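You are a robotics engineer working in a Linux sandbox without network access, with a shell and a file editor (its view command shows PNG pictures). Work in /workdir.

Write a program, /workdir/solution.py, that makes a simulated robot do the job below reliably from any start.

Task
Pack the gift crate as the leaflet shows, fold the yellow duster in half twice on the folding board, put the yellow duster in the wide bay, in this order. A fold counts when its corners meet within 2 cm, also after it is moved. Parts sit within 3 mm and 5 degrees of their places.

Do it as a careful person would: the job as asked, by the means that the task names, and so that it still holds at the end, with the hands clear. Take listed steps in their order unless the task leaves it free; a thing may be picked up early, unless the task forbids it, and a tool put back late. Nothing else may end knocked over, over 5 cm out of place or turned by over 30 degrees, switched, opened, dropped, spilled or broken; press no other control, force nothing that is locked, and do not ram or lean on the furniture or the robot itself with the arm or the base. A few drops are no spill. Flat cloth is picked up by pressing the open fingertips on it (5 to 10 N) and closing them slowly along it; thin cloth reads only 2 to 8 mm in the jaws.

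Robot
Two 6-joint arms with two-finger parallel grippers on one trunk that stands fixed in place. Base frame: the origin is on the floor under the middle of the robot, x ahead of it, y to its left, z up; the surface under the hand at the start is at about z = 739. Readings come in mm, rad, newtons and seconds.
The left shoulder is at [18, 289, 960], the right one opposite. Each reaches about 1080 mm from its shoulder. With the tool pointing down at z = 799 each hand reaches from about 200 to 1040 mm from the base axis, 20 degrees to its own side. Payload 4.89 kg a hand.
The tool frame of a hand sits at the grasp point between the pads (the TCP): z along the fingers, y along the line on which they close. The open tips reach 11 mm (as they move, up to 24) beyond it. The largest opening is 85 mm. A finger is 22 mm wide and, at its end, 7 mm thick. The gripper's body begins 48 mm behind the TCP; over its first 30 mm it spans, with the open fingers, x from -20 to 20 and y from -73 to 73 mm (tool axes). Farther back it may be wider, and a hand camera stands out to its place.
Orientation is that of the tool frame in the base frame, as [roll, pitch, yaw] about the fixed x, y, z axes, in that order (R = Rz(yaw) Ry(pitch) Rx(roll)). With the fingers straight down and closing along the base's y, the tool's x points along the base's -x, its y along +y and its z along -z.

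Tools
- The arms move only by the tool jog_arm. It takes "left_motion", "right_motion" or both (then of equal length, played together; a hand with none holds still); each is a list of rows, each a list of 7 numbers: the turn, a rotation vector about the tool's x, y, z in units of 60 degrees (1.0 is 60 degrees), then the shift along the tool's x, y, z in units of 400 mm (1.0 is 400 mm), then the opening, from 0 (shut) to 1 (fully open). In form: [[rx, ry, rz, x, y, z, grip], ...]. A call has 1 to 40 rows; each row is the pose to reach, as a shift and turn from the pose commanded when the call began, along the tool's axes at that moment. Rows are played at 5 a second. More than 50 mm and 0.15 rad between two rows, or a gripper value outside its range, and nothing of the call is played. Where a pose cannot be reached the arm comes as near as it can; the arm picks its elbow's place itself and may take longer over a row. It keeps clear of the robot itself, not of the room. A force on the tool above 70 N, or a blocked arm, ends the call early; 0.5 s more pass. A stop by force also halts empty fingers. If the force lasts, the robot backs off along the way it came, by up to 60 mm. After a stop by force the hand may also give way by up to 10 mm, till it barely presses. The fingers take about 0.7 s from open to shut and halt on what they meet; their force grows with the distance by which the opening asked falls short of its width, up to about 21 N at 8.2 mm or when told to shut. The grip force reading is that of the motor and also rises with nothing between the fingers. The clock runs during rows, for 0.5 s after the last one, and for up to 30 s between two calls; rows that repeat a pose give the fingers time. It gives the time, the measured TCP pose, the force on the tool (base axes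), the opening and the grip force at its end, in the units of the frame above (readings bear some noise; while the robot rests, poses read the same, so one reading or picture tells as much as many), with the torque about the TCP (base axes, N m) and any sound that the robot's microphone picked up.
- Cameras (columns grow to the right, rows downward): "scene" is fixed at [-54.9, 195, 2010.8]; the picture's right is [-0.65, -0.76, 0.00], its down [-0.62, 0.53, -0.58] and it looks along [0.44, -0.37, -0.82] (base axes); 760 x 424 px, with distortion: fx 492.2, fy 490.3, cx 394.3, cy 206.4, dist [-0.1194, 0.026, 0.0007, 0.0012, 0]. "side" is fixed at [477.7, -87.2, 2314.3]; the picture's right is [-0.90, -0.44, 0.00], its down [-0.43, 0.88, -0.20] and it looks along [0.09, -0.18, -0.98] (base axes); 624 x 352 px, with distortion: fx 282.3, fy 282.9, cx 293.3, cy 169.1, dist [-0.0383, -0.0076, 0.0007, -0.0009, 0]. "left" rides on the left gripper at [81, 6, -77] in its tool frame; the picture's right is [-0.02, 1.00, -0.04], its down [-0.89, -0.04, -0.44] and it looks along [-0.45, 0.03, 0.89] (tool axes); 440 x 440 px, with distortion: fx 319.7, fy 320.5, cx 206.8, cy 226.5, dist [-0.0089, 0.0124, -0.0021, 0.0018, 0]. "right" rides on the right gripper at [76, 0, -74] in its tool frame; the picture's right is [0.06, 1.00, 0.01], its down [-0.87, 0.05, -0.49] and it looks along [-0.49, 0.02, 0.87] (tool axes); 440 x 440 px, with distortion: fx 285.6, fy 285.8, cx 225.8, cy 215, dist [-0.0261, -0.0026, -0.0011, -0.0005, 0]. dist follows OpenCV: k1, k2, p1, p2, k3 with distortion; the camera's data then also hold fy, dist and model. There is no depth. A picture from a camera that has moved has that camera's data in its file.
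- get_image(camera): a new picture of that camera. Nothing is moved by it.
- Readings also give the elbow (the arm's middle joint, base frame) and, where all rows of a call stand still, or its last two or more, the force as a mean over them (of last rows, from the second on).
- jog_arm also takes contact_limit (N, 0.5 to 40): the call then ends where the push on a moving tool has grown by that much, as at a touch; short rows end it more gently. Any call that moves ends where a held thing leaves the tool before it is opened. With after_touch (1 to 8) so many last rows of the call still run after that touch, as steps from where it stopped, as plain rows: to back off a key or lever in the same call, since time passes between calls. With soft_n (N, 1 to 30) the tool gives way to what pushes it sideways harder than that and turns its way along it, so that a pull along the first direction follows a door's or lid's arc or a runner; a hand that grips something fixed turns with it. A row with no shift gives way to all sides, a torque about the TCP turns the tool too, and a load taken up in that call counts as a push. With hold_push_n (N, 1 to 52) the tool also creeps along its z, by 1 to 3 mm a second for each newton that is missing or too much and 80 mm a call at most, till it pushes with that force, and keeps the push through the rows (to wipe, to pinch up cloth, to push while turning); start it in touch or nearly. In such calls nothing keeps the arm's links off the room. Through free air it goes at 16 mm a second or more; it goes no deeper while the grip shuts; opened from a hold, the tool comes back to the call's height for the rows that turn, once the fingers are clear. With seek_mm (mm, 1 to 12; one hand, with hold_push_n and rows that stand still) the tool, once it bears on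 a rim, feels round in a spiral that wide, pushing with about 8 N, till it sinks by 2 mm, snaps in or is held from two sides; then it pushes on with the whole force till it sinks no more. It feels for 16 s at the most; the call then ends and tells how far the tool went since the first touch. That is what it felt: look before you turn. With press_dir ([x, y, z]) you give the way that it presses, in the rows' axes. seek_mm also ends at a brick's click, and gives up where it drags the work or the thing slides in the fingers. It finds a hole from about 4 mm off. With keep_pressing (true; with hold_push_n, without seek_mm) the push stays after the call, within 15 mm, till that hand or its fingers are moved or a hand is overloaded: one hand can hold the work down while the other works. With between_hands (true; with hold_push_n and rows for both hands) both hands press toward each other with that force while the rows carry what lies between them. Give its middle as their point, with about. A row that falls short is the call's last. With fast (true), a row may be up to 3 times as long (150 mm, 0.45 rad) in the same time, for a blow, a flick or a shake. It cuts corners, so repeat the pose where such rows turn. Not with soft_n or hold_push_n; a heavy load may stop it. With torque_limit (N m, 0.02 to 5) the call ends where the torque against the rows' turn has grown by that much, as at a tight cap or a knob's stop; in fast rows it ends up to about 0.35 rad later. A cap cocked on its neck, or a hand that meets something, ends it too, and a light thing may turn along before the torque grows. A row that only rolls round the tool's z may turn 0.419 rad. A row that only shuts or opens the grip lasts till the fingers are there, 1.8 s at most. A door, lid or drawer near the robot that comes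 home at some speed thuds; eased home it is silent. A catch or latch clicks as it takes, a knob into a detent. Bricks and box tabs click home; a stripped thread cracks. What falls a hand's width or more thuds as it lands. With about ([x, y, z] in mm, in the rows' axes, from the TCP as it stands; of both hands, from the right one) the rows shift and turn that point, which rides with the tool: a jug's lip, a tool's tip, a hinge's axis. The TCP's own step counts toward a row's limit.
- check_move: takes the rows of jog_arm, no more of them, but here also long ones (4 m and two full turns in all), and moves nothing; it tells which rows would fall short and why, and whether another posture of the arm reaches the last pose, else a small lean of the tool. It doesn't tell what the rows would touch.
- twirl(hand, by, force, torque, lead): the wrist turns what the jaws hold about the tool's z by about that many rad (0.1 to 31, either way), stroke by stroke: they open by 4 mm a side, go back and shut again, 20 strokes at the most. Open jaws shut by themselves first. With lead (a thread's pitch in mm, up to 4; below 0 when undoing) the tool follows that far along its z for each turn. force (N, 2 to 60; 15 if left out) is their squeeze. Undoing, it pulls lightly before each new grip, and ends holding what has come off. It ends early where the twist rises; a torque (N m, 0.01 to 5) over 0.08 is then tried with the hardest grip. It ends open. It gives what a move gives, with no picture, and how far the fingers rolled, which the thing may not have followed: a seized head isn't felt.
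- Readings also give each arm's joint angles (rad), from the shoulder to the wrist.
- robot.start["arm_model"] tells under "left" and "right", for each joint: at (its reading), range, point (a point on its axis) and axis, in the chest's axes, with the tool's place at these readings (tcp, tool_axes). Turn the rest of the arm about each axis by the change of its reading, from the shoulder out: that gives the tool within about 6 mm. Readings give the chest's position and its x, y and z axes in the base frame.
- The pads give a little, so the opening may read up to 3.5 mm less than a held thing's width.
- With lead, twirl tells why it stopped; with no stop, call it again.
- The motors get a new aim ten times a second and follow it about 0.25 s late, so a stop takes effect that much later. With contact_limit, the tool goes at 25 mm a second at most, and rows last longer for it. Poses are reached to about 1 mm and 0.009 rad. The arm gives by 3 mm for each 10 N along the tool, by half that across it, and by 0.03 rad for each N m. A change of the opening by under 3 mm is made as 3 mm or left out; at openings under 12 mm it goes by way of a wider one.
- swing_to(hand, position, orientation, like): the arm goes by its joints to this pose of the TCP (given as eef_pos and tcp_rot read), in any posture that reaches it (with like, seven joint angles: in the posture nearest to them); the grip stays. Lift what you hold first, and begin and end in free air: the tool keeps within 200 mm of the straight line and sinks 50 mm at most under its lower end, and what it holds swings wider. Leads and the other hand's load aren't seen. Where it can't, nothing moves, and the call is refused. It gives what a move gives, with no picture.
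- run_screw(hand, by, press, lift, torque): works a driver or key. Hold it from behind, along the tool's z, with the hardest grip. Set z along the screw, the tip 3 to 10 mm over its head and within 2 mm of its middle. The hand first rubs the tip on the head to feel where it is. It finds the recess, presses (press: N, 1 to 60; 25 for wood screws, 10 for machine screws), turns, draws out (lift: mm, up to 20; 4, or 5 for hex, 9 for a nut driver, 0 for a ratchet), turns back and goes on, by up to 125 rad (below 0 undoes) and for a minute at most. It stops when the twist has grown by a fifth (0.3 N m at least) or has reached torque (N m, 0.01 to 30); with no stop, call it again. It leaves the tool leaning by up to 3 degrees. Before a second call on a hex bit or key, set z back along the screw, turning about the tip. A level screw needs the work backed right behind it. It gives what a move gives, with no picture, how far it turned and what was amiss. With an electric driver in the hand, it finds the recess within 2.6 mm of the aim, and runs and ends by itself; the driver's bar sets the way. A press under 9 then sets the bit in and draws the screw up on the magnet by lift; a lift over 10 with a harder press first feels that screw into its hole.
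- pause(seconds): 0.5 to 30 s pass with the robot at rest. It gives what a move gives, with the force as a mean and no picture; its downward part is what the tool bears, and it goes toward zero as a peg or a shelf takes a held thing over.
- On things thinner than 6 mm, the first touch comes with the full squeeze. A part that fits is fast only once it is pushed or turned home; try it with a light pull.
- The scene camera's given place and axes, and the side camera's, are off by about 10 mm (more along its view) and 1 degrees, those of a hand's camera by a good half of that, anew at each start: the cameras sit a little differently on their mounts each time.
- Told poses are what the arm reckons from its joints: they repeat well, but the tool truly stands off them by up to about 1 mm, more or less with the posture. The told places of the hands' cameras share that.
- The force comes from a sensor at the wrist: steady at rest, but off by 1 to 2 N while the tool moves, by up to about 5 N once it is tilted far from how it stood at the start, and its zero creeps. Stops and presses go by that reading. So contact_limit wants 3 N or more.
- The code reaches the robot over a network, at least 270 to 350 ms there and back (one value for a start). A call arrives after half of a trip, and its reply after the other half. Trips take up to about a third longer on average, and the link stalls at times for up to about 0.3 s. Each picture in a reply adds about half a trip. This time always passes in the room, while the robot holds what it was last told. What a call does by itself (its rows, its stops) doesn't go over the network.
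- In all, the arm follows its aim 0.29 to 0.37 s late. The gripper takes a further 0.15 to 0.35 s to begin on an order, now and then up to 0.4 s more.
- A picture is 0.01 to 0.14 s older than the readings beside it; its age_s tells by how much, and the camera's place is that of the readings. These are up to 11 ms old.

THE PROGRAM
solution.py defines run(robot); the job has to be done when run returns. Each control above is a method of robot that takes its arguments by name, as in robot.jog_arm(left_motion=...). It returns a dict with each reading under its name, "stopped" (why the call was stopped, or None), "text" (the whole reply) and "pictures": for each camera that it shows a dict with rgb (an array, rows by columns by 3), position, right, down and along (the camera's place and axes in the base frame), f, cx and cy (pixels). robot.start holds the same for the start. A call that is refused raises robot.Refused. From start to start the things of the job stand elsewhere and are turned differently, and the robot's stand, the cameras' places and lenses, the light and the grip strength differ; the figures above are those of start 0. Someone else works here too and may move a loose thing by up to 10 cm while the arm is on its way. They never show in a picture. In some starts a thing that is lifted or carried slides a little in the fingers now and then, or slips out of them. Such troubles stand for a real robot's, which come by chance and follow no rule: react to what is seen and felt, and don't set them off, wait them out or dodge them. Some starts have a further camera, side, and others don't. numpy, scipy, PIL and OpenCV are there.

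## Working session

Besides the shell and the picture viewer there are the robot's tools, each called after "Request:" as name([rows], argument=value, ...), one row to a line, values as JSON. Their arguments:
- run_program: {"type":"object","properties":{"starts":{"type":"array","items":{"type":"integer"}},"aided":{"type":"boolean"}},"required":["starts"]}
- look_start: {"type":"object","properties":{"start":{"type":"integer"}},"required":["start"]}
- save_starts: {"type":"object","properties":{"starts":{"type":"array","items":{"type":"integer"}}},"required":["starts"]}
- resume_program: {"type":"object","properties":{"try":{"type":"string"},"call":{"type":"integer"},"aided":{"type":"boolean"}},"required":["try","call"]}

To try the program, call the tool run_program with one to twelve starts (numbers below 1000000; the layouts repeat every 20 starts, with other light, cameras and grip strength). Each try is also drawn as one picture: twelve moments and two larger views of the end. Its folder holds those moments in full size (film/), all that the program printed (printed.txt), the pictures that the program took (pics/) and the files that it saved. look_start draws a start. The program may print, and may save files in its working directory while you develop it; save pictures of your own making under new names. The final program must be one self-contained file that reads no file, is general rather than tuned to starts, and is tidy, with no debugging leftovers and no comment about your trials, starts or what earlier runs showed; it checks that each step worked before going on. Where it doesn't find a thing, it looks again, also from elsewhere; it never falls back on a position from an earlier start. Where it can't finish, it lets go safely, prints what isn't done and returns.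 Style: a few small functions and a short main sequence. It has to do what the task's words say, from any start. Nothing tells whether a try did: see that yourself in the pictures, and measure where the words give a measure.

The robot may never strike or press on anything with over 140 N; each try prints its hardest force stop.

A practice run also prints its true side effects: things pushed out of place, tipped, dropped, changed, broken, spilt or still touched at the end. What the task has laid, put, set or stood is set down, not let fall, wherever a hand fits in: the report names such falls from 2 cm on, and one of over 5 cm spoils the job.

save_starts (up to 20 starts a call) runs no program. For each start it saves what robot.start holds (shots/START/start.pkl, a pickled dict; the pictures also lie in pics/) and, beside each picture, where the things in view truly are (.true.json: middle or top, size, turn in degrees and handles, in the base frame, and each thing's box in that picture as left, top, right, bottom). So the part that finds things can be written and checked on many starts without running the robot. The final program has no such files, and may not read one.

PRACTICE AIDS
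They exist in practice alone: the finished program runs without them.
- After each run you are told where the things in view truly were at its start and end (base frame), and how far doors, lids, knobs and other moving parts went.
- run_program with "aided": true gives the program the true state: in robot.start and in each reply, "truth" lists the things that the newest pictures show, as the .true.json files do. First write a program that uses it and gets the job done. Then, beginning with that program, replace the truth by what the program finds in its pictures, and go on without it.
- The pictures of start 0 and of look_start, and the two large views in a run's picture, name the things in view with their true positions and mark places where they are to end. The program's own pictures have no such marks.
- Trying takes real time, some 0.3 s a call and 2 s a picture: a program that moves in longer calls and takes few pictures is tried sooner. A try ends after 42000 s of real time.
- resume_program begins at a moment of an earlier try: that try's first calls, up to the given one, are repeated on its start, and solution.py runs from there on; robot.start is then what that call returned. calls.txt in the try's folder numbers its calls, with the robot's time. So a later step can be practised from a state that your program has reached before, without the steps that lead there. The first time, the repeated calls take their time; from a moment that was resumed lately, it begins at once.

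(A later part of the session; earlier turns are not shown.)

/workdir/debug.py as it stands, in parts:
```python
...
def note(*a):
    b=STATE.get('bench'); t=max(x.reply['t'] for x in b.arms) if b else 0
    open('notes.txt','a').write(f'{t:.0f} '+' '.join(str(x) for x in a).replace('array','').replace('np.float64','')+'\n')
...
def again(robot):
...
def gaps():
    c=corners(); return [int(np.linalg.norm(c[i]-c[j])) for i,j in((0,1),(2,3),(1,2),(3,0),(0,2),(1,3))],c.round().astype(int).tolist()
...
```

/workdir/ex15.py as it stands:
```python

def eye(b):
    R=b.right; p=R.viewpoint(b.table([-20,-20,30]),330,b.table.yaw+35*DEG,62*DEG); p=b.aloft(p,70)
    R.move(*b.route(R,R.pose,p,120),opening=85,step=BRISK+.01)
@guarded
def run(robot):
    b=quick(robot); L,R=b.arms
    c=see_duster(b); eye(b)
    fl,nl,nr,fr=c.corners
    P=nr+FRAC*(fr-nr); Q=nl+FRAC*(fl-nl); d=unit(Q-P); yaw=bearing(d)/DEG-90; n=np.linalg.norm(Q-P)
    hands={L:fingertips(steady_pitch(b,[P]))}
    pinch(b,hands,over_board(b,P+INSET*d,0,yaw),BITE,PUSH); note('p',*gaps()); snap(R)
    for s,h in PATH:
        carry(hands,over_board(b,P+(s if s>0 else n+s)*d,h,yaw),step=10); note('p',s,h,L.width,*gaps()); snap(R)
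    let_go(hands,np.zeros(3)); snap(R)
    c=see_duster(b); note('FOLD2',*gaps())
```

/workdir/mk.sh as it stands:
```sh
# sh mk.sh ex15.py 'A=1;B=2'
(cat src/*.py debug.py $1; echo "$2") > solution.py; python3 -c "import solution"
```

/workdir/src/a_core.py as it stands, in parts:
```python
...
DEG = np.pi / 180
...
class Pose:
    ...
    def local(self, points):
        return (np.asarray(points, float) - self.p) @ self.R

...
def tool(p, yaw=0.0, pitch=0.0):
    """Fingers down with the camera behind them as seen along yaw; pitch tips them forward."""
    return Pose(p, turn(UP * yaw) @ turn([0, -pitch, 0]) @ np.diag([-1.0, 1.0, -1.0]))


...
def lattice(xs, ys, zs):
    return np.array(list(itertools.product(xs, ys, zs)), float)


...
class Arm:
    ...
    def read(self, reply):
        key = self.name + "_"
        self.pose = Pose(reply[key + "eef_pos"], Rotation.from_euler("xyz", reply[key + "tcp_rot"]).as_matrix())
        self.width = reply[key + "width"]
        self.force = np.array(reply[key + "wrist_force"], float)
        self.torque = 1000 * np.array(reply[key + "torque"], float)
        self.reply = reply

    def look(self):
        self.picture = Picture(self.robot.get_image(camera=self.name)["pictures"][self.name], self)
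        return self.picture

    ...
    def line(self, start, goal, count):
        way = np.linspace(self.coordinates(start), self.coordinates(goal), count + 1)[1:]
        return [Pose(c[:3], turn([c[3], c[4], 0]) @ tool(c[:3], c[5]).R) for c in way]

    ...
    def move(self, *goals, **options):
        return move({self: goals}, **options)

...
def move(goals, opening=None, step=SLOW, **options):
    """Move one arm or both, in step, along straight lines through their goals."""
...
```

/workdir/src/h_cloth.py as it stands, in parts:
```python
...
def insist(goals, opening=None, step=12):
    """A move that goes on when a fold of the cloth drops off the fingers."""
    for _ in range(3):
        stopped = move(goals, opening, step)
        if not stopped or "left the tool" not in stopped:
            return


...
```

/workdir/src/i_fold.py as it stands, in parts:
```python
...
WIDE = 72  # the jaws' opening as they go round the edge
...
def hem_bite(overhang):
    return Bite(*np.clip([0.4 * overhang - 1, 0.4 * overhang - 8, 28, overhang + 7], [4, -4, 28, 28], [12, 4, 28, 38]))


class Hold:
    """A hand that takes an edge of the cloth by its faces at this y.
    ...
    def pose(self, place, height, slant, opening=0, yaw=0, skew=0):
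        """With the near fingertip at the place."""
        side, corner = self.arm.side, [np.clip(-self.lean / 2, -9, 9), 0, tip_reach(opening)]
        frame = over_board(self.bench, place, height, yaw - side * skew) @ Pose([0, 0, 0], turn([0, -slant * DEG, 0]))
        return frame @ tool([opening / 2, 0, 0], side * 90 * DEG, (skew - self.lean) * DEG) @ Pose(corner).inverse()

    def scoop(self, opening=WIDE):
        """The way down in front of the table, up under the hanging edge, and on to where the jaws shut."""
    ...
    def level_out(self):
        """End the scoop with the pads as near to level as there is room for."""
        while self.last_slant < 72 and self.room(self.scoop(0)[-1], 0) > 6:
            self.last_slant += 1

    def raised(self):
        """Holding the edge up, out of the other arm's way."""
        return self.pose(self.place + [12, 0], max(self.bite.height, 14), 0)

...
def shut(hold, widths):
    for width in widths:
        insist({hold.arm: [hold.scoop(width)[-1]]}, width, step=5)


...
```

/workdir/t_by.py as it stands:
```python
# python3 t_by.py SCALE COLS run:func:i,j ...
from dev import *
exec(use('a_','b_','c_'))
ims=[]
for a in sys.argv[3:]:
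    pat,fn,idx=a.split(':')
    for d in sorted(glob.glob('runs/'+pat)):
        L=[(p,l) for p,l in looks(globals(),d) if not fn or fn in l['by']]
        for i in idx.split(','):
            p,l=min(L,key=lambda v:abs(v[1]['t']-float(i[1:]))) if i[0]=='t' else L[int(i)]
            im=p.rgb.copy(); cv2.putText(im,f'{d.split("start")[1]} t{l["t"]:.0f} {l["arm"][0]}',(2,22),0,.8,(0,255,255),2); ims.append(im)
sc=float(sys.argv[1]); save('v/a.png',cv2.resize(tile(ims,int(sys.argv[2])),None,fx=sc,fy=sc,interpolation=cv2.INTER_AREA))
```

```bash
cd /workdir && cat ex36.py | head -40; for p in "1012 38[5-9]\.|39[0-9]\.|40[0-8]\." "1005 34[0-9]\.|35[01]\." "1002 32[2-9]\.|33[0-3]\."; do set -- $p; echo $1; grep -E " ($2)" runs/090_start$1/calls.txt | cut -c1-100 | head -14; done
```

```text
_shut=shut
def shut(hold, widths):
    for width in widths:
        hold.arm.look(); _shut(hold,[width])
_ha=holds_at
def holds_at(b,a,y,bite,*r): return _ha(b,a,y,BITE,*r)
@guarded
def run(robot):
    b=again(robot); b.front=FRONT; b.duster=261
    b.left.rest=tool(b.table([-790,b.table.local(b.left.base)[1]+400,300]),120*DEG)
    c=Cloth(b.left.look(),b.table,[b.crate.bulk()]); note('FOLD2',*gaps())
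    if IRON: c=iron(b,c)
    h=take_packet(b,c); note('last',h.last_slant)
    arm=h.arm
    for pose in trail(h,b.table.inverse()@b.crate.bay()):
        insist({arm:[within_reach(arm,pose)]},step=10); note('c',arm.width,*gaps())

def iron(bench, cloth):
    arm=bench.left; spine=cloth.midline(180)[0]
    for dy in IRON:
        place=spine+5*toward(cloth.yaw)+dy*toward(cloth.yaw+90)
        pose=over_board(bench,place,1,cloth.yaw)@fingertips(steady_pitch(bench,[place]))
        approach(bench,arm,pose+30*UP,14); insist({arm:[pose,pose,pose,pose,pose]},step=7); note('iron',arm.force,*gaps()); insist({arm:[pose+30*UP]})
    return see_duster(bench,[-50,cloth.centre[1]])
1012
220 385.6 s jog_arm
221 385.9 s get_image
222 390.4 s jog_arm
223 391.2 s check_move
224 391.5 s check_move
225 391.8 s check_move
226 392.1 s check_move
227 392.8 s check_move
228 393.1 s check_move
229 393.4 s check_move
230 393.8 s check_move
231 394.4 s check_move
232 398.6 s jog_arm
233 401.5 s jog_arm
1005
198 342.0 s jog_arm
199 345.2 s jog_arm
200 346.7 s jog_arm
201 348.0 s jog_arm
202 349.4 s jog_arm
203 351.3 s jog_arm
204 351.6 s get_image
1002
197 323.8 s jog_arm
198 326.7 s jog_arm
199 328.2 s jog_arm
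200 330.1 s jog_arm
201 331.4 s jog_arm
202 332.7 s jog_arm
203 333.0 s get_image
```

```bash
cd /workdir && cat > ex37.py <<'E'
# resume before the right hand's scoop: log corners at every stop
CASES={(30,30):(-90,11),(30,15):(-78,22),(45,30):(-96,14)}
@guarded
def run(robot):
    b=again(robot); b.front=-204.5; b.duster=261
    y,o=CASES[LS]
    h=Hold(b,b.right,y,hem_bite(o),*LS,40); a=b.right; a.opening=WIDE
    a.look(); note('start',*gaps())
    for p in h.scoop()[1:]:
        for q in a.line(a.pose,p,2):
            a.move(q,step=12); a.look(); note('stop',b.table.local(a.pose([[0,36,16],[0,-36,16]])).round().tolist(),a.force,gaps()[1])
    for w in (63,54,45,36,27,18,0):
        shut(h,[w]); a.look(); note('shut',w,a.force,gaps()[1])
E
sh mk.sh ex37.py 'LS=(30,30)'; python3 t_by.py 2 3 '090_start1012:take_edge:0' '090_start1005:take_edge:0' '090_start1002:take_edge:0' '090_start1012:see_duster:t386' '090_start1005:see_duster:t329' '090_start1002:see_duster:t311'
```

```text
(no output)
```

View /workdir/v/a.png

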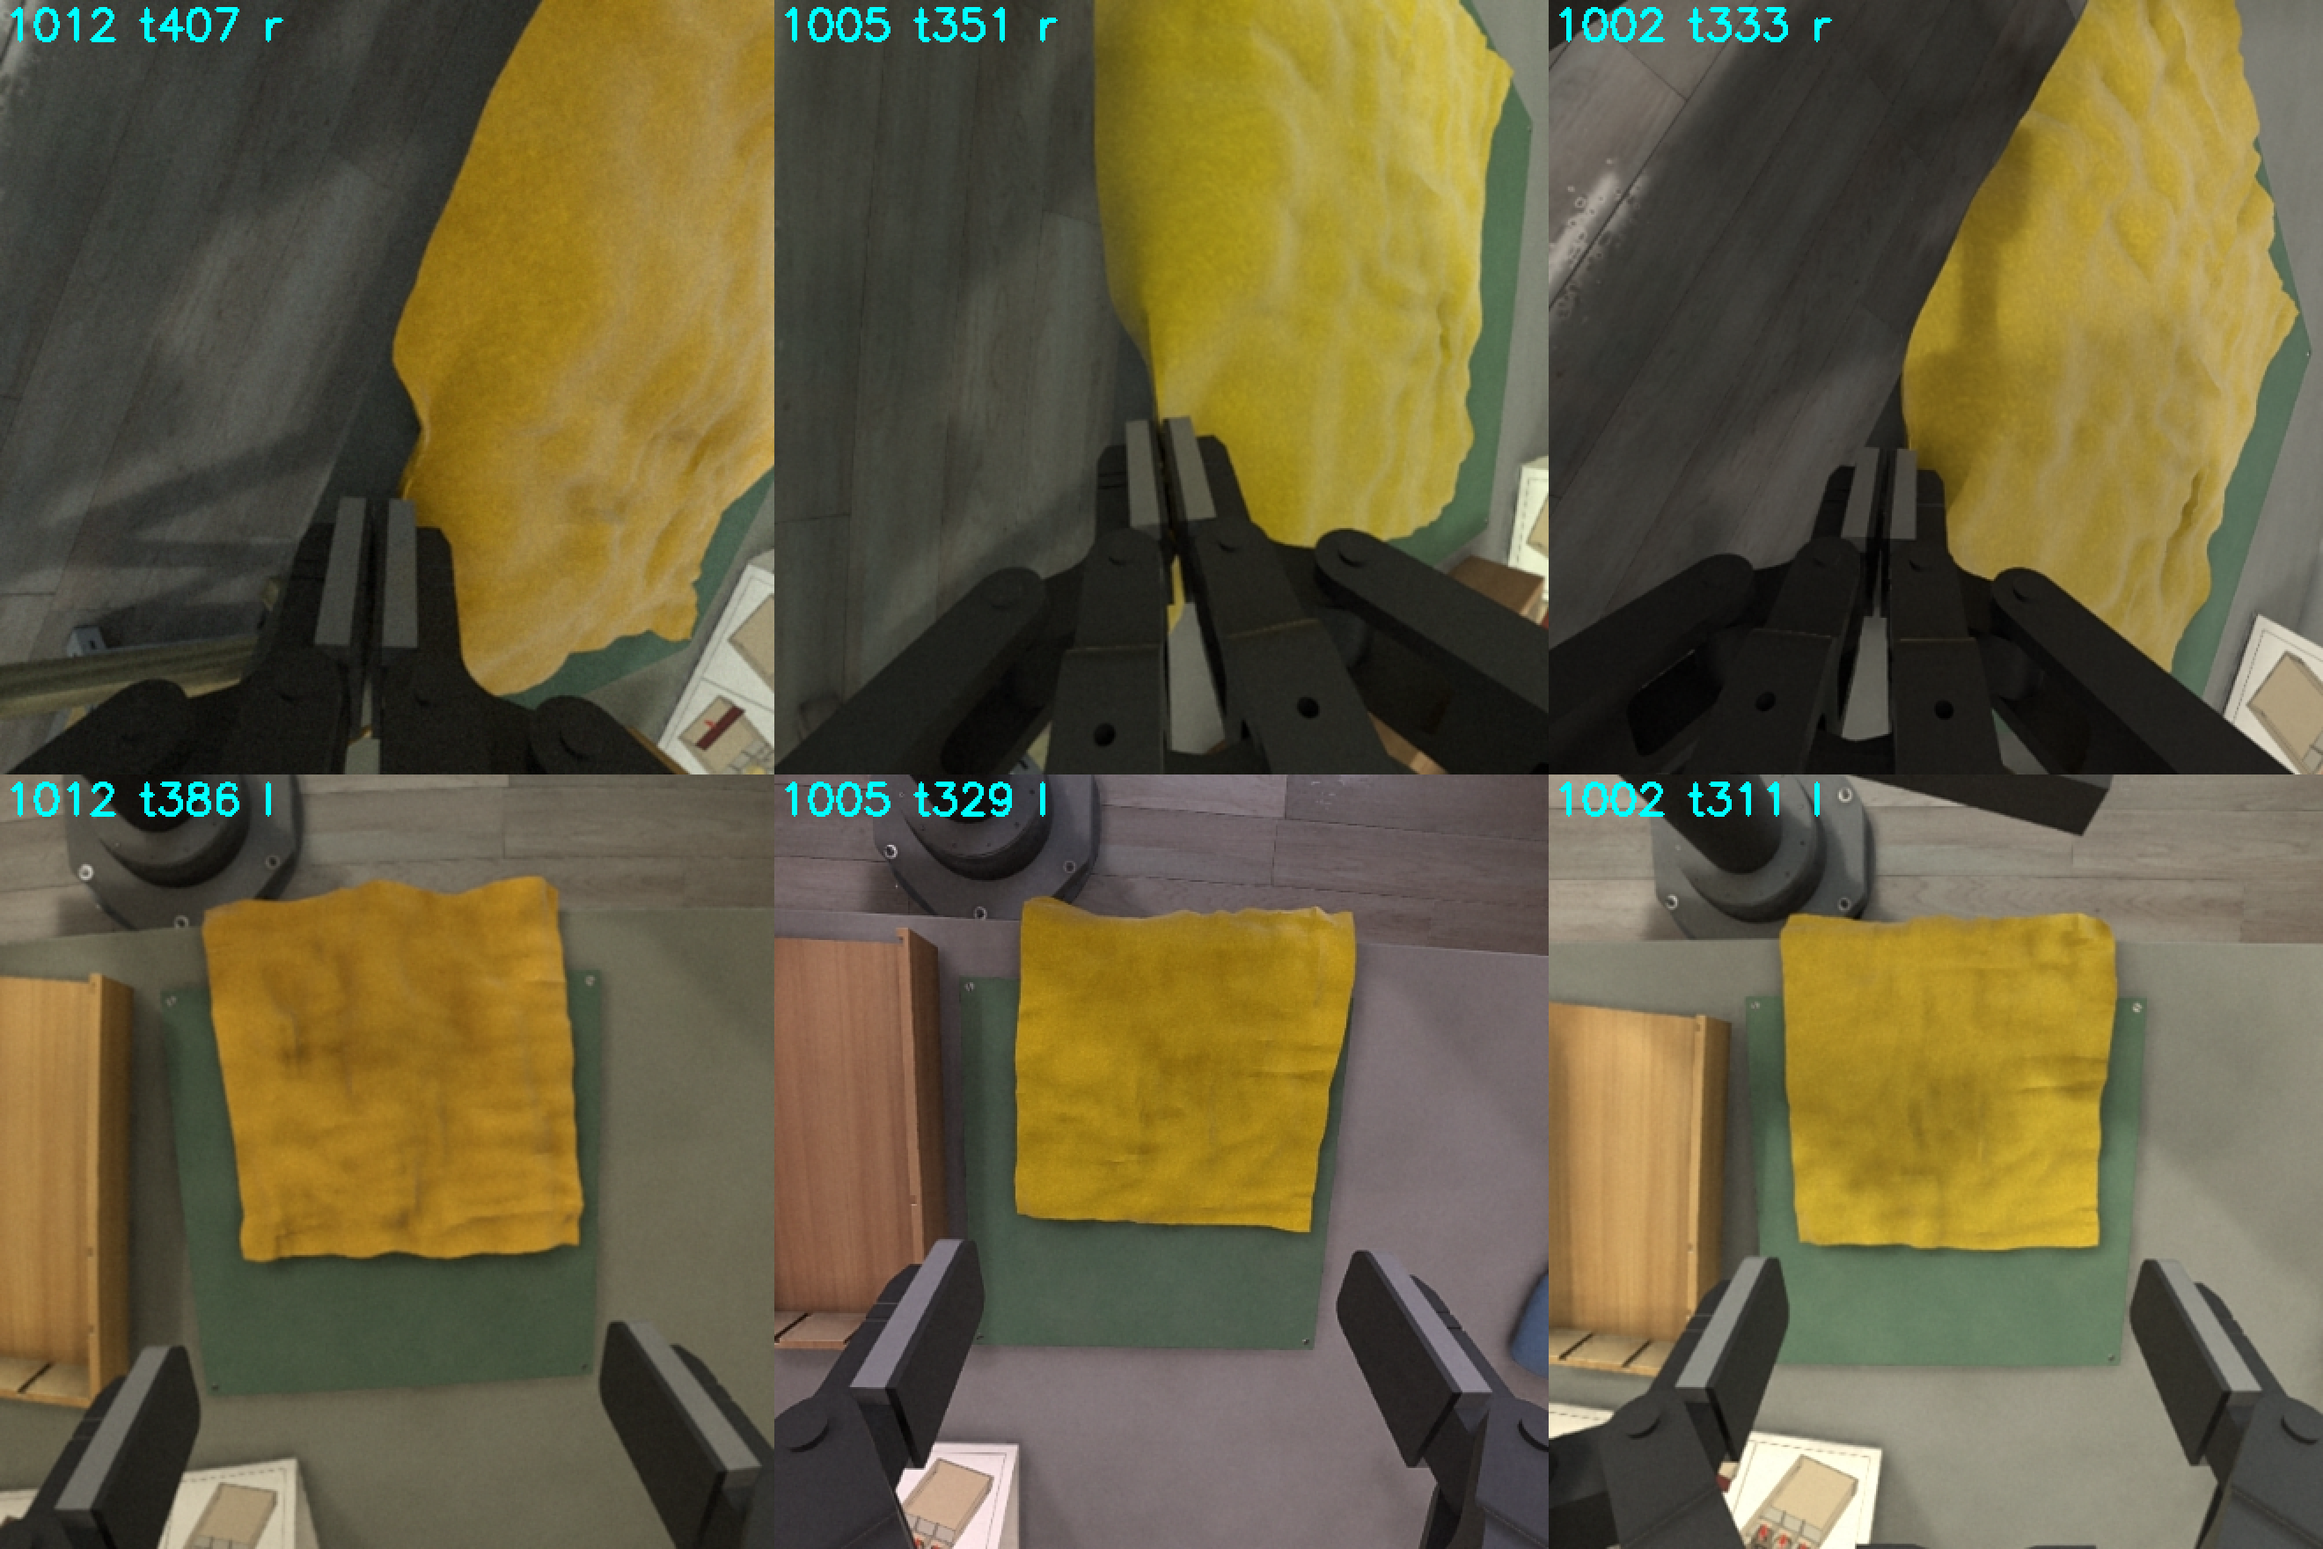

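Request:
resume_program(try="090_start1012", call=232, aided=true)

```text
start 1012: the program ran to its end; ended at 433 s after 37 calls; force stops 0; side effects: duster is still touched; picture: runs/091_start1012/film.png
truly, at the start (base frame, mm): long pale divider middle [787.0, -36.0, 762.0], turned -83.0 degrees; short dark divider middle [718.0, -39.0, 762.0], turned -82.0 degrees; long pale divider middle [821.0, -24.0, 762.0], turned -82.0 degrees; short dark divider middle [752.0, -34.0, 762.0], turned -82.0 degrees; name board middle [686.0, -59.0, 762.0], turned -80.0 degrees; feed bottle middle [648.0, -156.0, 781.0], turned -92.0 degrees; twine spool middle [552.0, -135.0, 769.0], turned 79.0 degrees; oil bottle middle [441.0, 40.0, 781.0], turned -143.0 degrees; seedling pot middle [507.0, -2.0, 769.0], turned -78.0 degrees; wax jar middle [622.0, 29.0, 768.0], turned 40.0 degrees; seedling pot middle [628.0, -66.0, 769.0], turned 106.0 degrees; yellow duster middle [552.0, 407.0, 759.0], its own corners [[613.0, 500.0, 759.0], [636.0, 434.0, 754.0], [448.0, 333.0, 742.0], [559.0, 476.0, 753.0]], 29% lying open; folding board top [577.0, 456.0, 742.0], turned -82.0 degrees; wide bay top [535.0, 164.0, 742.0], turned -90.0 degrees; gift crate middle [595.0, 164.0, 761.0], turned -90.0 degrees; leaflet middle [950.0, 227.0, 863.0], turned -75.0 degrees
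truly, at the end (base frame, mm): long pale divider middle [787.0, -36.0, 762.0], turned -83.0 degrees; short dark divider middle [718.0, -39.0, 762.0], turned -82.0 degrees; long pale divider middle [821.0, -24.0, 762.0], turned -82.0 degrees; short dark divider middle [752.0, -34.0, 762.0], turned -82.0 degrees; name board middle [686.0, -59.0, 762.0], turned -80.0 degrees; feed bottle middle [648.0, -156.0, 781.0], turned -92.0 degrees; twine spool middle [552.0, -135.0, 769.0], turned 79.0 degrees; oil bottle middle [441.0, 40.0, 781.0], turned -143.0 degrees; seedling pot middle [507.0, -2.0, 769.0], turned -78.0 degrees; wax jar middle [622.0, 29.0, 768.0], turned 40.0 degrees; seedling pot middle [628.0, -66.0, 769.0], turned 106.0 degrees; yellow duster middle [471.0, 443.0, 745.0], its own corners [[383.0, 303.0, 748.0], [330.0, 543.0, 737.0], [586.0, 588.0, 745.0], [607.0, 333.0, 750.0]], 90% lying open; folding board top [577.0, 456.0, 742.0], turned -82.0 degrees; wide bay top [535.0, 164.0, 742.0], turned -90.0 degrees; gift crate middle [595.0, 164.0, 761.0], turned -90.0 degrees
```

```bash
cd /workdir && cat $(ls -d runs/091*)/notes.txt | cut -c1-200
```

```text
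400 start [247, 253, 259, 252, 367, 347] [[-213, -123, -3], [-216, 124, 4], [43, 140, 7], [39, -113, 13]]
402 stop [[-184.0, -52.0, 38.0], [-237.0, -83.0, -1.0]] [0.1 2.1 1. ] [[-213, -123, -3], [-216, 124, 4], [43, 140, 7], [39, -113, 13]]
404 stop [[-190.0, -54.0, 23.0], [-237.0, -81.0, -23.0]] [-0.5  2.3  1.1] [[-213, -123, -3], [-216, 124, 4], [43, 140, 7], [39, -113, 13]]
406 stop [[-178.0, -55.0, 20.0], [-226.0, -82.0, -26.0]] [-1.   2.7  0.5] [[-213, -123, -3], [-216, 124, 4], [43, 140, 7], [39, -113, 13]]
407 stop [[-166.0, -53.0, 18.0], [-214.0, -81.0, -28.0]] [-0.8  2.9  0.9] [[-213, -123, -3], [-216, 124, 4], [43, 140, 7], [39, -113, 13]]
409 stop [[-165.0, -54.0, 24.0], [-213.0, -82.0, -22.0]] [-0.3  3.1  0.7] [[-213, -123, -3], [-216, 124, 4], [43, 140, 7], [39, -113, 13]]
410 stop [[-166.0, -55.0, 31.0], [-213.0, -82.0, -15.0]] [-0.2  2.5  0.6] [[-213, -123, -3], [-216, 124, 4], [43, 140, 7], [39, -113, 13]]
412 stop [[-165.0, -54.0, 36.0], [-213.0, -81.0, -11.0]] [-0.3  2.6  0. ] [[-213, -123, -3], [-216, 124, 4], [43, 140, 7], [39, -113, 13]]
413 stop [[-165.0, -55.0, 40.0], [-212.0, -83.0, -6.0]] [0.1 2.8 0.2] [[-212, -122, -2], [-216, 124, 4], [43, 140, 7], [39, -113, 13]]
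415 stop [[-164.0, -54.0, 44.0], [-212.0, -82.0, -2.0]] [-0.2  2.8  0.1] [[-214, -121, 0], [-216, 124, 4], [43, 140, 7], [39, -113, 13]]
417 stop [[-164.0, -55.0, 47.0], [-212.0, -82.0, 1.0]] [0.  2.6 0.2] [[-214, -121, 4], [-216, 124, 4], [43, 140, 7], [39, -113, 13]]
419 shut 63 [-0.5  3.1  0.4] [[-214, -121, 2], [-216, 124, 4], [43, 140, 7], [39, -113, 13]]
421 shut 54 [0.2 2.8 0.6] [[-213, -121, 1], [-216, 124, 4], [43, 140, 7], [39, -113, 13]]
423 shut 45 [0.3 3.1 0.6] [[-213, -121, 0], [-216, 124, 4], [43, 140, 7], [39, -113, 13]]
426 shut 36 [0.3 2.8 1.2] [[-212, -122, 0], [-216, 124, 4], [43, 140, 7], [39, -113, 13]]
428 shut 27 [-0.1  3.1  0.9] [[-213, -121, 0], [-216, 124, 4], [43, 140, 7], [39, -113, 13]]
430 shut 18 [0.2 2.6 0.7] [[-212, -121, -2], [-216, 124, 4], [43, 140, 7], [39, -113, 13]]
433 shut 0 [-1.9  3.3  1.7] [[-214, -124, 11], [-233, 121, 0], [27, 130, 8], [12, -126, 13]]
```

```bash
cd /workdir && cat > ex37.py <<'E'
# resume before the right hand's scoop
CASES={(30,30):(-90,11),(30,15):(-78,22),(45,30):(-96,14)}
@guarded
def run(robot):
    b=again(robot); b.front=-204.5; b.duster=261
    y,o=CASES[LS]
    h=Hold(b,b.right,y,hem_bite(o),*LS,40); a=b.right; a.opening=WIDE
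    a.move(*h.scoop()[1:],step=12)
    shut(h,(54,36,18)); note('18',gaps()[1])
    p=h.scoop(0)[-1]+b.table.R@[DX,0,DZ]
    insist({a:[p]},0,step=5); note('0',a.width,a.force,b.table.local(a.pose(lattice([-11,11],[0],[23.8]))).round(1).tolist(),gaps()[1])
    for i in range(3):
        a.read(robot.pause(seconds=1)); note('wait',a.width,gaps()[1])
    insist({a:[h.raised()]},step=8); note('raised',a.width,gaps()[1])
E
sh mk.sh ex37.py 'LS=(30,30);DX=0;DZ=0'
```

```text
(no output)
```

Request:
resume_program(try="090_start1012", call=232, aided=true)

```text
start 1012: the program ran to its end; ended at 418 s after 11 calls; force stops 0; side effects: duster is still touched; picture: runs/092_start1012/film.png
truly, at the start (base frame, mm): long pale divider middle [787.0, -36.0, 762.0], turned -83.0 degrees; short dark divider middle [718.0, -39.0, 762.0], turned -82.0 degrees; long pale divider middle [821.0, -24.0, 762.0], turned -82.0 degrees; short dark divider middle [752.0, -34.0, 762.0], turned -82.0 degrees; name board middle [686.0, -59.0, 762.0], turned -80.0 degrees; feed bottle middle [648.0, -156.0, 781.0], turned -92.0 degrees; twine spool middle [552.0, -135.0, 769.0], turned 79.0 degrees; oil bottle middle [441.0, 40.0, 781.0], turned -143.0 degrees; seedling pot middle [507.0, -2.0, 769.0], turned -78.0 degrees; wax jar middle [622.0, 29.0, 768.0], turned 40.0 degrees; seedling pot middle [628.0, -66.0, 769.0], turned 106.0 degrees; yellow duster middle [552.0, 407.0, 759.0], its own corners [[613.0, 500.0, 759.0], [636.0, 434.0, 754.0], [448.0, 333.0, 742.0], [559.0, 476.0, 753.0]], 29% lying open; folding board top [577.0, 456.0, 742.0], turned -82.0 degrees; wide bay top [535.0, 164.0, 742.0], turned -90.0 degrees; gift crate middle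 [595.0, 164.0, 761.0], turned -90.0 degrees; leaflet middle [950.0, 227.0, 863.0], turned -75.0 degrees
truly, at the end (base frame, mm): long pale divider middle [787.0, -36.0, 762.0], turned -83.0 degrees; short dark divider middle [718.0, -39.0, 762.0], turned -82.0 degrees; long pale divider middle [821.0, -24.0, 762.0], turned -82.0 degrees; short dark divider middle [752.0, -34.0, 762.0], turned -82.0 degrees; name board middle [686.0, -59.0, 762.0], turned -80.0 degrees; feed bottle middle [648.0, -156.0, 781.0], turned -92.0 degrees; twine spool middle [552.0, -135.0, 769.0], turned 79.0 degrees; oil bottle middle [441.0, 40.0, 781.0], turned -143.0 degrees; seedling pot middle [507.0, -2.0, 769.0], turned -78.0 degrees; wax jar middle [622.0, 29.0, 768.0], turned 40.0 degrees; seedling pot middle [628.0, -66.0, 769.0], turned 106.0 degrees; yellow duster middle [480.0, 446.0, 746.0], its own corners [[396.0, 302.0, 765.0], [337.0, 543.0, 741.0], [591.0, 593.0, 744.0], [617.0, 339.0, 750.0]], 90% lying open; folding board top [577.0, 456.0, 742.0], turned -82.0 degrees; wide bay top [535.0, 164.0, 742.0], turned -90.0 degrees; gift crate middle [595.0, 164.0, 761.0], turned -90.0 degrees
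```

```bash
cd /workdir && cat $(ls -d runs/092*)/notes.txt | cut -c1-200; sh mk.sh ex37.py 'LS=(30,30);DX=0;DZ=5'
```

```text
408 18 [[-212, -122, 0], [-216, 124, 4], [43, 140, 7], [39, -113, 13]]
410 0 1.7 [-0.3  3.2  1.5] [[-207.7, -91.4, 2.2], [-218.7, -72.3, 2.2]] [[-213, -124, 12], [-226, 125, 4], [33, 133, 8], [22, -121, 13]]
411 wait 1.7 [[-213, -124, 12], [-226, 125, 4], [33, 133, 8], [22, -121, 13]]
413 wait 1.7 [[-213, -124, 12], [-226, 125, 4], [33, 133, 8], [22, -121, 13]]
415 wait 1.7 [[-213, -124, 12], [-226, 125, 4], [33, 133, 8], [22, -121, 13]]
417 raised 1.7 [[-201, -127, 28], [-226, 120, 4], [33, 134, 7], [22, -121, 13]]
```

Request:
resume_program(try="090_start1012", call=232, aided=true)

```text
start 1012: the program ran to its end; ended at 418 s after 11 calls; force stops 0; side effects: duster is still touched; picture: runs/093_start1012/film.png
truly, at the start (base frame, mm): long pale divider middle [787.0, -36.0, 762.0], turned -83.0 degrees; short dark divider middle [718.0, -39.0, 762.0], turned -82.0 degrees; long pale divider middle [821.0, -24.0, 762.0], turned -82.0 degrees; short dark divider middle [752.0, -34.0, 762.0], turned -82.0 degrees; name board middle [686.0, -59.0, 762.0], turned -80.0 degrees; feed bottle middle [648.0, -156.0, 781.0], turned -92.0 degrees; twine spool middle [552.0, -135.0, 769.0], turned 79.0 degrees; oil bottle middle [441.0, 40.0, 781.0], turned -143.0 degrees; seedling pot middle [507.0, -2.0, 769.0], turned -78.0 degrees; wax jar middle [622.0, 29.0, 768.0], turned 40.0 degrees; seedling pot middle [628.0, -66.0, 769.0], turned 106.0 degrees; yellow duster middle [552.0, 407.0, 759.0], its own corners [[613.0, 500.0, 759.0], [636.0, 434.0, 754.0], [448.0, 333.0, 742.0], [559.0, 476.0,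 753.0]], 29% lying open; folding board top [577.0, 456.0, 742.0], turned -82.0 degrees; wide bay top [535.0, 164.0, 742.0], turned -90.0 degrees; gift crate middle [595.0, 164.0, 761.0], turned -90.0 degrees; leaflet middle [950.0, 227.0, 863.0], turned -75.0 degrees
truly, at the end (base frame, mm): long pale divider middle [787.0, -36.0, 762.0], turned -83.0 degrees; short dark divider middle [718.0, -39.0, 762.0], turned -82.0 degrees; long pale divider middle [821.0, -24.0, 762.0], turned -82.0 degrees; short dark divider middle [752.0, -34.0, 762.0], turned -82.0 degrees; name board middle [686.0, -59.0, 762.0], turned -80.0 degrees; feed bottle middle [648.0, -156.0, 781.0], turned -92.0 degrees; twine spool middle [552.0, -135.0, 769.0], turned 79.0 degrees; oil bottle middle [441.0, 40.0, 781.0], turned -143.0 degrees; seedling pot middle [507.0, -2.0, 769.0], turned -78.0 degrees; wax jar middle [622.0, 29.0, 768.0], turned 40.0 degrees; seedling pot middle [628.0, -66.0, 769.0], turned 106.0 degrees; yellow duster middle [480.0, 446.0, 746.0], its own corners [[396.0, 303.0, 764.0], [337.0, 544.0, 740.0], [592.0, 593.0, 744.0], [618.0, 340.0, 750.0]], 90% lying open; folding board top [577.0, 456.0, 742.0], turned -82.0 degrees; wide bay top [535.0, 164.0, 742.0], turned -90.0 degrees; gift crate middle [595.0, 164.0, 761.0], turned -90.0 degrees
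```

```bash
cd /workdir && cat $(ls -d runs/093*)/notes.txt | cut -c1-200
```

```text
408 18 [[-212, -122, 0], [-216, 124, 4], [43, 140, 7], [39, -113, 13]]
410 0 1.7 [0.2 2.9 0.9] [[-207.6, -91.5, 6.8], [-218.6, -72.4, 6.8]] [[-215, -125, 17], [-225, 123, 4], [34, 134, 8], [22, -120, 13]]
411 wait 1.7 [[-215, -125, 18], [-225, 123, 4], [34, 134, 8], [22, -120, 13]]
413 wait 1.7 [[-215, -125, 18], [-225, 123, 4], [34, 134, 8], [22, -120, 13]]
415 wait 1.7 [[-215, -125, 18], [-225, 123, 4], [34, 134, 8], [22, -120, 13]]
417 raised 1.7 [[-202, -126, 27], [-226, 121, 3], [34, 134, 7], [23, -121, 13]]
```

```bash
cd /workdir && cat > ex37.py <<'E'
# resume before the right hand's scoop
CASES={(30,30):(-90,11),(30,15):(-78,22),(45,30):(-96,14)}
@guarded
def run(robot):
    b=again(robot); b.front=-204.5; b.duster=261
    b.left.rest=tool(b.table([-790,b.table.local(b.left.base)[1]+400,300]),120*DEG)
    y,o=CASES[LS]
    h=Hold(b,b.right,y,hem_bite(o),*LS,40); a=b.right; a.opening=WIDE
    if LEVEL: h.level_out()
    a.move(*h.scoop()[1:],step=12)
    for w in W:
        shut(h,[w]); a.look(); note(w,h.last_slant,a.width,gaps()[1])
    insist({a:[h.raised()]},step=8); note('raised',a.width,gaps()[1])
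E
sh mk.sh ex37.py 'LS=(30,30);LEVEL=0;W=(54,36,18,13,9,5,0)'
```

```text
(no output)
```

Request:
resume_program(try="090_start1012", call=232, aided=true)

```text
start 1012: the program ran to its end; ended at 421 s after 18 calls; force stops 0; side effects: duster is still touched; picture: runs/094_start1012/film.png
truly, at the start (base frame, mm): long pale divider middle [787.0, -36.0, 762.0], turned -83.0 degrees; short dark divider middle [718.0, -39.0, 762.0], turned -82.0 degrees; long pale divider middle [821.0, -24.0, 762.0], turned -82.0 degrees; short dark divider middle [752.0, -34.0, 762.0], turned -82.0 degrees; name board middle [686.0, -59.0, 762.0], turned -80.0 degrees; feed bottle middle [648.0, -156.0, 781.0], turned -92.0 degrees; twine spool middle [552.0, -135.0, 769.0], turned 79.0 degrees; oil bottle middle [441.0, 40.0, 781.0], turned -143.0 degrees; seedling pot middle [507.0, -2.0, 769.0], turned -78.0 degrees; wax jar middle [622.0, 29.0, 768.0], turned 40.0 degrees; seedling pot middle [628.0, -66.0, 769.0], turned 106.0 degrees; yellow duster middle [552.0, 407.0, 759.0], its own corners [[613.0, 500.0, 759.0], [636.0, 434.0, 754.0], [448.0, 333.0, 742.0], [559.0, 476.0, 753.0]], 29% lying open; folding board top [577.0, 456.0, 742.0], turned -82.0 degrees; wide bay top [535.0, 164.0, 742.0], turned -90.0 degrees; gift crate middle [595.0, 164.0, 761.0], turned -90.0 degrees; leaflet middle [950.0, 227.0, 863.0], turned -75.0 degrees
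truly, at the end (base frame, mm): long pale divider middle [787.0, -36.0, 762.0], turned -83.0 degrees; short dark divider middle [718.0, -39.0, 762.0], turned -82.0 degrees; long pale divider middle [821.0, -24.0, 762.0], turned -82.0 degrees; short dark divider middle [752.0, -34.0, 762.0], turned -82.0 degrees; name board middle [686.0, -59.0, 762.0], turned -80.0 degrees; feed bottle middle [648.0, -156.0, 781.0], turned -92.0 degrees; twine spool middle [552.0, -135.0, 769.0], turned 79.0 degrees; oil bottle middle [441.0, 40.0, 781.0], turned -143.0 degrees; seedling pot middle [507.0, -2.0, 769.0], turned -78.0 degrees; wax jar middle [622.0, 29.0, 768.0], turned 40.0 degrees; seedling pot middle [628.0, -66.0, 769.0], turned 106.0 degrees; yellow duster middle [477.0, 444.0, 746.0], its own corners [[396.0, 303.0, 768.0], [333.0, 541.0, 741.0], [588.0, 591.0, 744.0], [614.0, 337.0, 750.0]], 88% lying open; folding board top [577.0, 456.0, 742.0], turned -82.0 degrees; wide bay top [535.0, 164.0, 742.0], turned -90.0 degrees; gift crate middle [595.0, 164.0, 761.0], turned -90.0 degrees
```

```bash
cd /workdir && cat $(ls -d runs/094*)/notes.txt | cut -c1-200; cat t_crop.py; python3 t_crop.py runs/094_start1012 5 2 2,3,4,5,6
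```

```text
405 54 40 54.4 [[-214, -121, 3], [-216, 124, 4], [43, 140, 7], [39, -113, 13]]
407 36 40 36.4 [[-213, -121, 0], [-216, 124, 4], [43, 140, 7], [39, -113, 13]]
409 18 40 18.4 [[-213, -122, 1], [-216, 124, 4], [43, 140, 7], [39, -113, 13]]
411 13 40 13.3 [[-212, -122, -1], [-216, 124, 4], [43, 140, 7], [39, -113, 13]]
414 9 40 8.5 [[-212, -123, 1], [-216, 124, 4], [43, 140, 7], [39, -113, 13]]
416 5 40 3.1 [[-214, -124, 16], [-217, 124, 4], [41, 139, 8], [38, -113, 13]]
418 0 40 1.7 [[-215, -124, 13], [-232, 122, 2], [28, 131, 8], [17, -124, 13]]
421 raised 1.7 [[-202, -126, 31], [-230, 119, 4], [29, 132, 7], [19, -123, 13]]
# python3 t_crop.py RUNDIR COLS SCALE i,j,.. : pictures cropped round the yellow
from dev import *
exec(use('a_','b_','c_'))
L=list(looks(globals(),'runs/'+sys.argv[1])); ims=[]; sc=float(sys.argv[3])
for i in sys.argv[4].split(','):
    p,l=L[int(i)]; r=p.rgb.astype(float); m=(r[...,0]>1.9*r[...,2]+10)&(r[...,1]>1.5*r[...,2]+10)
    lab,n=ndimage.label(m); m=lab==1+np.argmax(ndimage.sum(m,lab,range(1,n+1))); y,x=np.argwhere(m).mean(0).astype(int)
    y,x=np.clip(y,75,365),np.clip(x,100,340); im=cv2.resize(p.rgb[y-75:y+75,x-100:x+100],None,fx=sc,fy=sc,interpolation=cv2.INTER_CUBIC)
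    cv2.putText(im,i,(2,22),0,.8,(0,255,255),2); ims.append(im)
save('v/a.png',tile(ims,int(sys.argv[2])))Traceback (most recent call last):
  File "/workdir/t_crop.py", line 4, in <module>
    L=list(looks(globals(),'runs/'+sys.argv[1])); ims=[]; sc=float(sys.argv[3])
  File "/workdir/dev.py", line 46, in looks
    J=json.load(open(d+'/log.json')); fs=[f for f in sorted(glob.glob(d+'/pics/*.png'),key=lambda f:int(f.split('/')[-1].split('_')[0])) if '/000_' not in f and f.split('_')[-1] in('left.png','right.png')][-len(J['looks']):]
                ~~~~^^^^^^^^^^^^^^^
FileNotFoundError: [Errno 2] No such file or directory: 'runs/runs/094_start1012/log.json'
```

```bash
cd /workdir && sh mk.sh ex37.py 'LS=(30,30);LEVEL=1;W=(54,36,18,0)'; python3 t_by.py 1.5 3 '094_start1012:run:4,5,6,7'
```

```text
Traceback (most recent call last):
  File "/workdir/t_by.py", line 10, in <module>
    p,l=min(L,key=lambda v:abs(v[1]['t']-float(i[1:]))) if i[0]=='t' else L[int(i)]
                                                                          ~^^^^^^^^
IndexError: list index out of range
```

Request:
resume_program(try="090_start1012", call=232, aided=true)

```text
start 1012: the program ran to its end; ended at 413 s after 12 calls; force stops 0; side effects: duster is still touched; picture: runs/095_start1012/film.png
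truly, at the start (base frame, mm): long pale divider middle [787.0, -36.0, 762.0], turned -83.0 degrees; short dark divider middle [718.0, -39.0, 762.0], turned -82.0 degrees; long pale divider middle [821.0, -24.0, 762.0], turned -82.0 degrees; short dark divider middle [752.0, -34.0, 762.0], turned -82.0 degrees; name board middle [686.0, -59.0, 762.0], turned -80.0 degrees; feed bottle middle [648.0, -156.0, 781.0], turned -92.0 degrees; twine spool middle [552.0, -135.0, 769.0], turned 79.0 degrees; oil bottle middle [441.0, 40.0, 781.0], turned -143.0 degrees; seedling pot middle [507.0, -2.0, 769.0], turned -78.0 degrees; wax jar middle [622.0, 29.0, 768.0], turned 40.0 degrees; seedling pot middle [628.0, -66.0, 769.0], turned 106.0 degrees; yellow duster middle [552.0, 407.0, 759.0], its own corners [[613.0, 500.0, 759.0], [636.0, 434.0, 754.0], [448.0, 333.0, 742.0], [559.0, 476.0, 753.0]], 29% lying open; folding board top [577.0, 456.0, 742.0], turned -82.0 degrees; wide bay top [535.0, 164.0, 742.0], turned -90.0 degrees; gift crate middle [595.0, 164.0, 761.0], turned -90.0 degrees; leaflet middle [950.0, 227.0, 863.0], turned -75.0 degrees
truly, at the end (base frame, mm): long pale divider middle [787.0, -36.0, 762.0], turned -83.0 degrees; short dark divider middle [718.0, -39.0, 762.0], turned -82.0 degrees; long pale divider middle [821.0, -24.0, 762.0], turned -82.0 degrees; short dark divider middle [752.0, -34.0, 762.0], turned -82.0 degrees; name board middle [686.0, -59.0, 762.0], turned -80.0 degrees; feed bottle middle [648.0, -156.0, 781.0], turned -92.0 degrees; twine spool middle [552.0, -135.0, 769.0], turned 79.0 degrees; oil bottle middle [441.0, 40.0, 781.0], turned -143.0 degrees; seedling pot middle [507.0, -2.0, 769.0], turned -78.0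 degrees; wax jar middle [622.0, 29.0, 768.0], turned 40.0 degrees; seedling pot middle [628.0, -66.0, 769.0], turned 106.0 degrees; yellow duster middle [474.0, 442.0, 746.0], its own corners [[395.0, 304.0, 769.0], [331.0, 540.0, 739.0], [587.0, 589.0, 744.0], [612.0, 336.0, 750.0]], 88% lying open; folding board top [577.0, 456.0, 742.0], turned -82.0 degrees; wide bay top [535.0, 164.0, 742.0], turned -90.0 degrees; gift crate middle [595.0, 164.0, 761.0], turned -90.0 degrees
```

```bash
cd /workdir && cat $(ls -d runs/095*)/notes.txt | cut -c1-200; python3 t_by.py 1 3 '094_start1012:run:5,6,7'
```

```text
405 54 46 54.4 [[-213, -121, -1], [-216, 124, 4], [43, 140, 7], [39, -113, 13]]
407 36 46 36.4 [[-212, -121, -2], [-216, 124, 4], [43, 140, 7], [39, -113, 13]]
408 18 46 18.4 [[-212, -122, -2], [-216, 124, 4], [43, 140, 7], [39, -113, 13]]
410 0 46 1.7 [[-215, -123, 7], [-232, 123, -3], [28, 129, 8], [9, -127, 13]]
413 raised 1.7 [[-202, -124, 32], [-232, 118, 2], [28, 130, 7], [17, -124, 13]]Traceback (most recent call last):
  File "/workdir/t_by.py", line 10, in <module>
    p,l=min(L,key=lambda v:abs(v[1]['t']-float(i[1:]))) if i[0]=='t' else L[int(i)]
                                                                          ~^^^^^^^^
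IndexError: list index out of range
```

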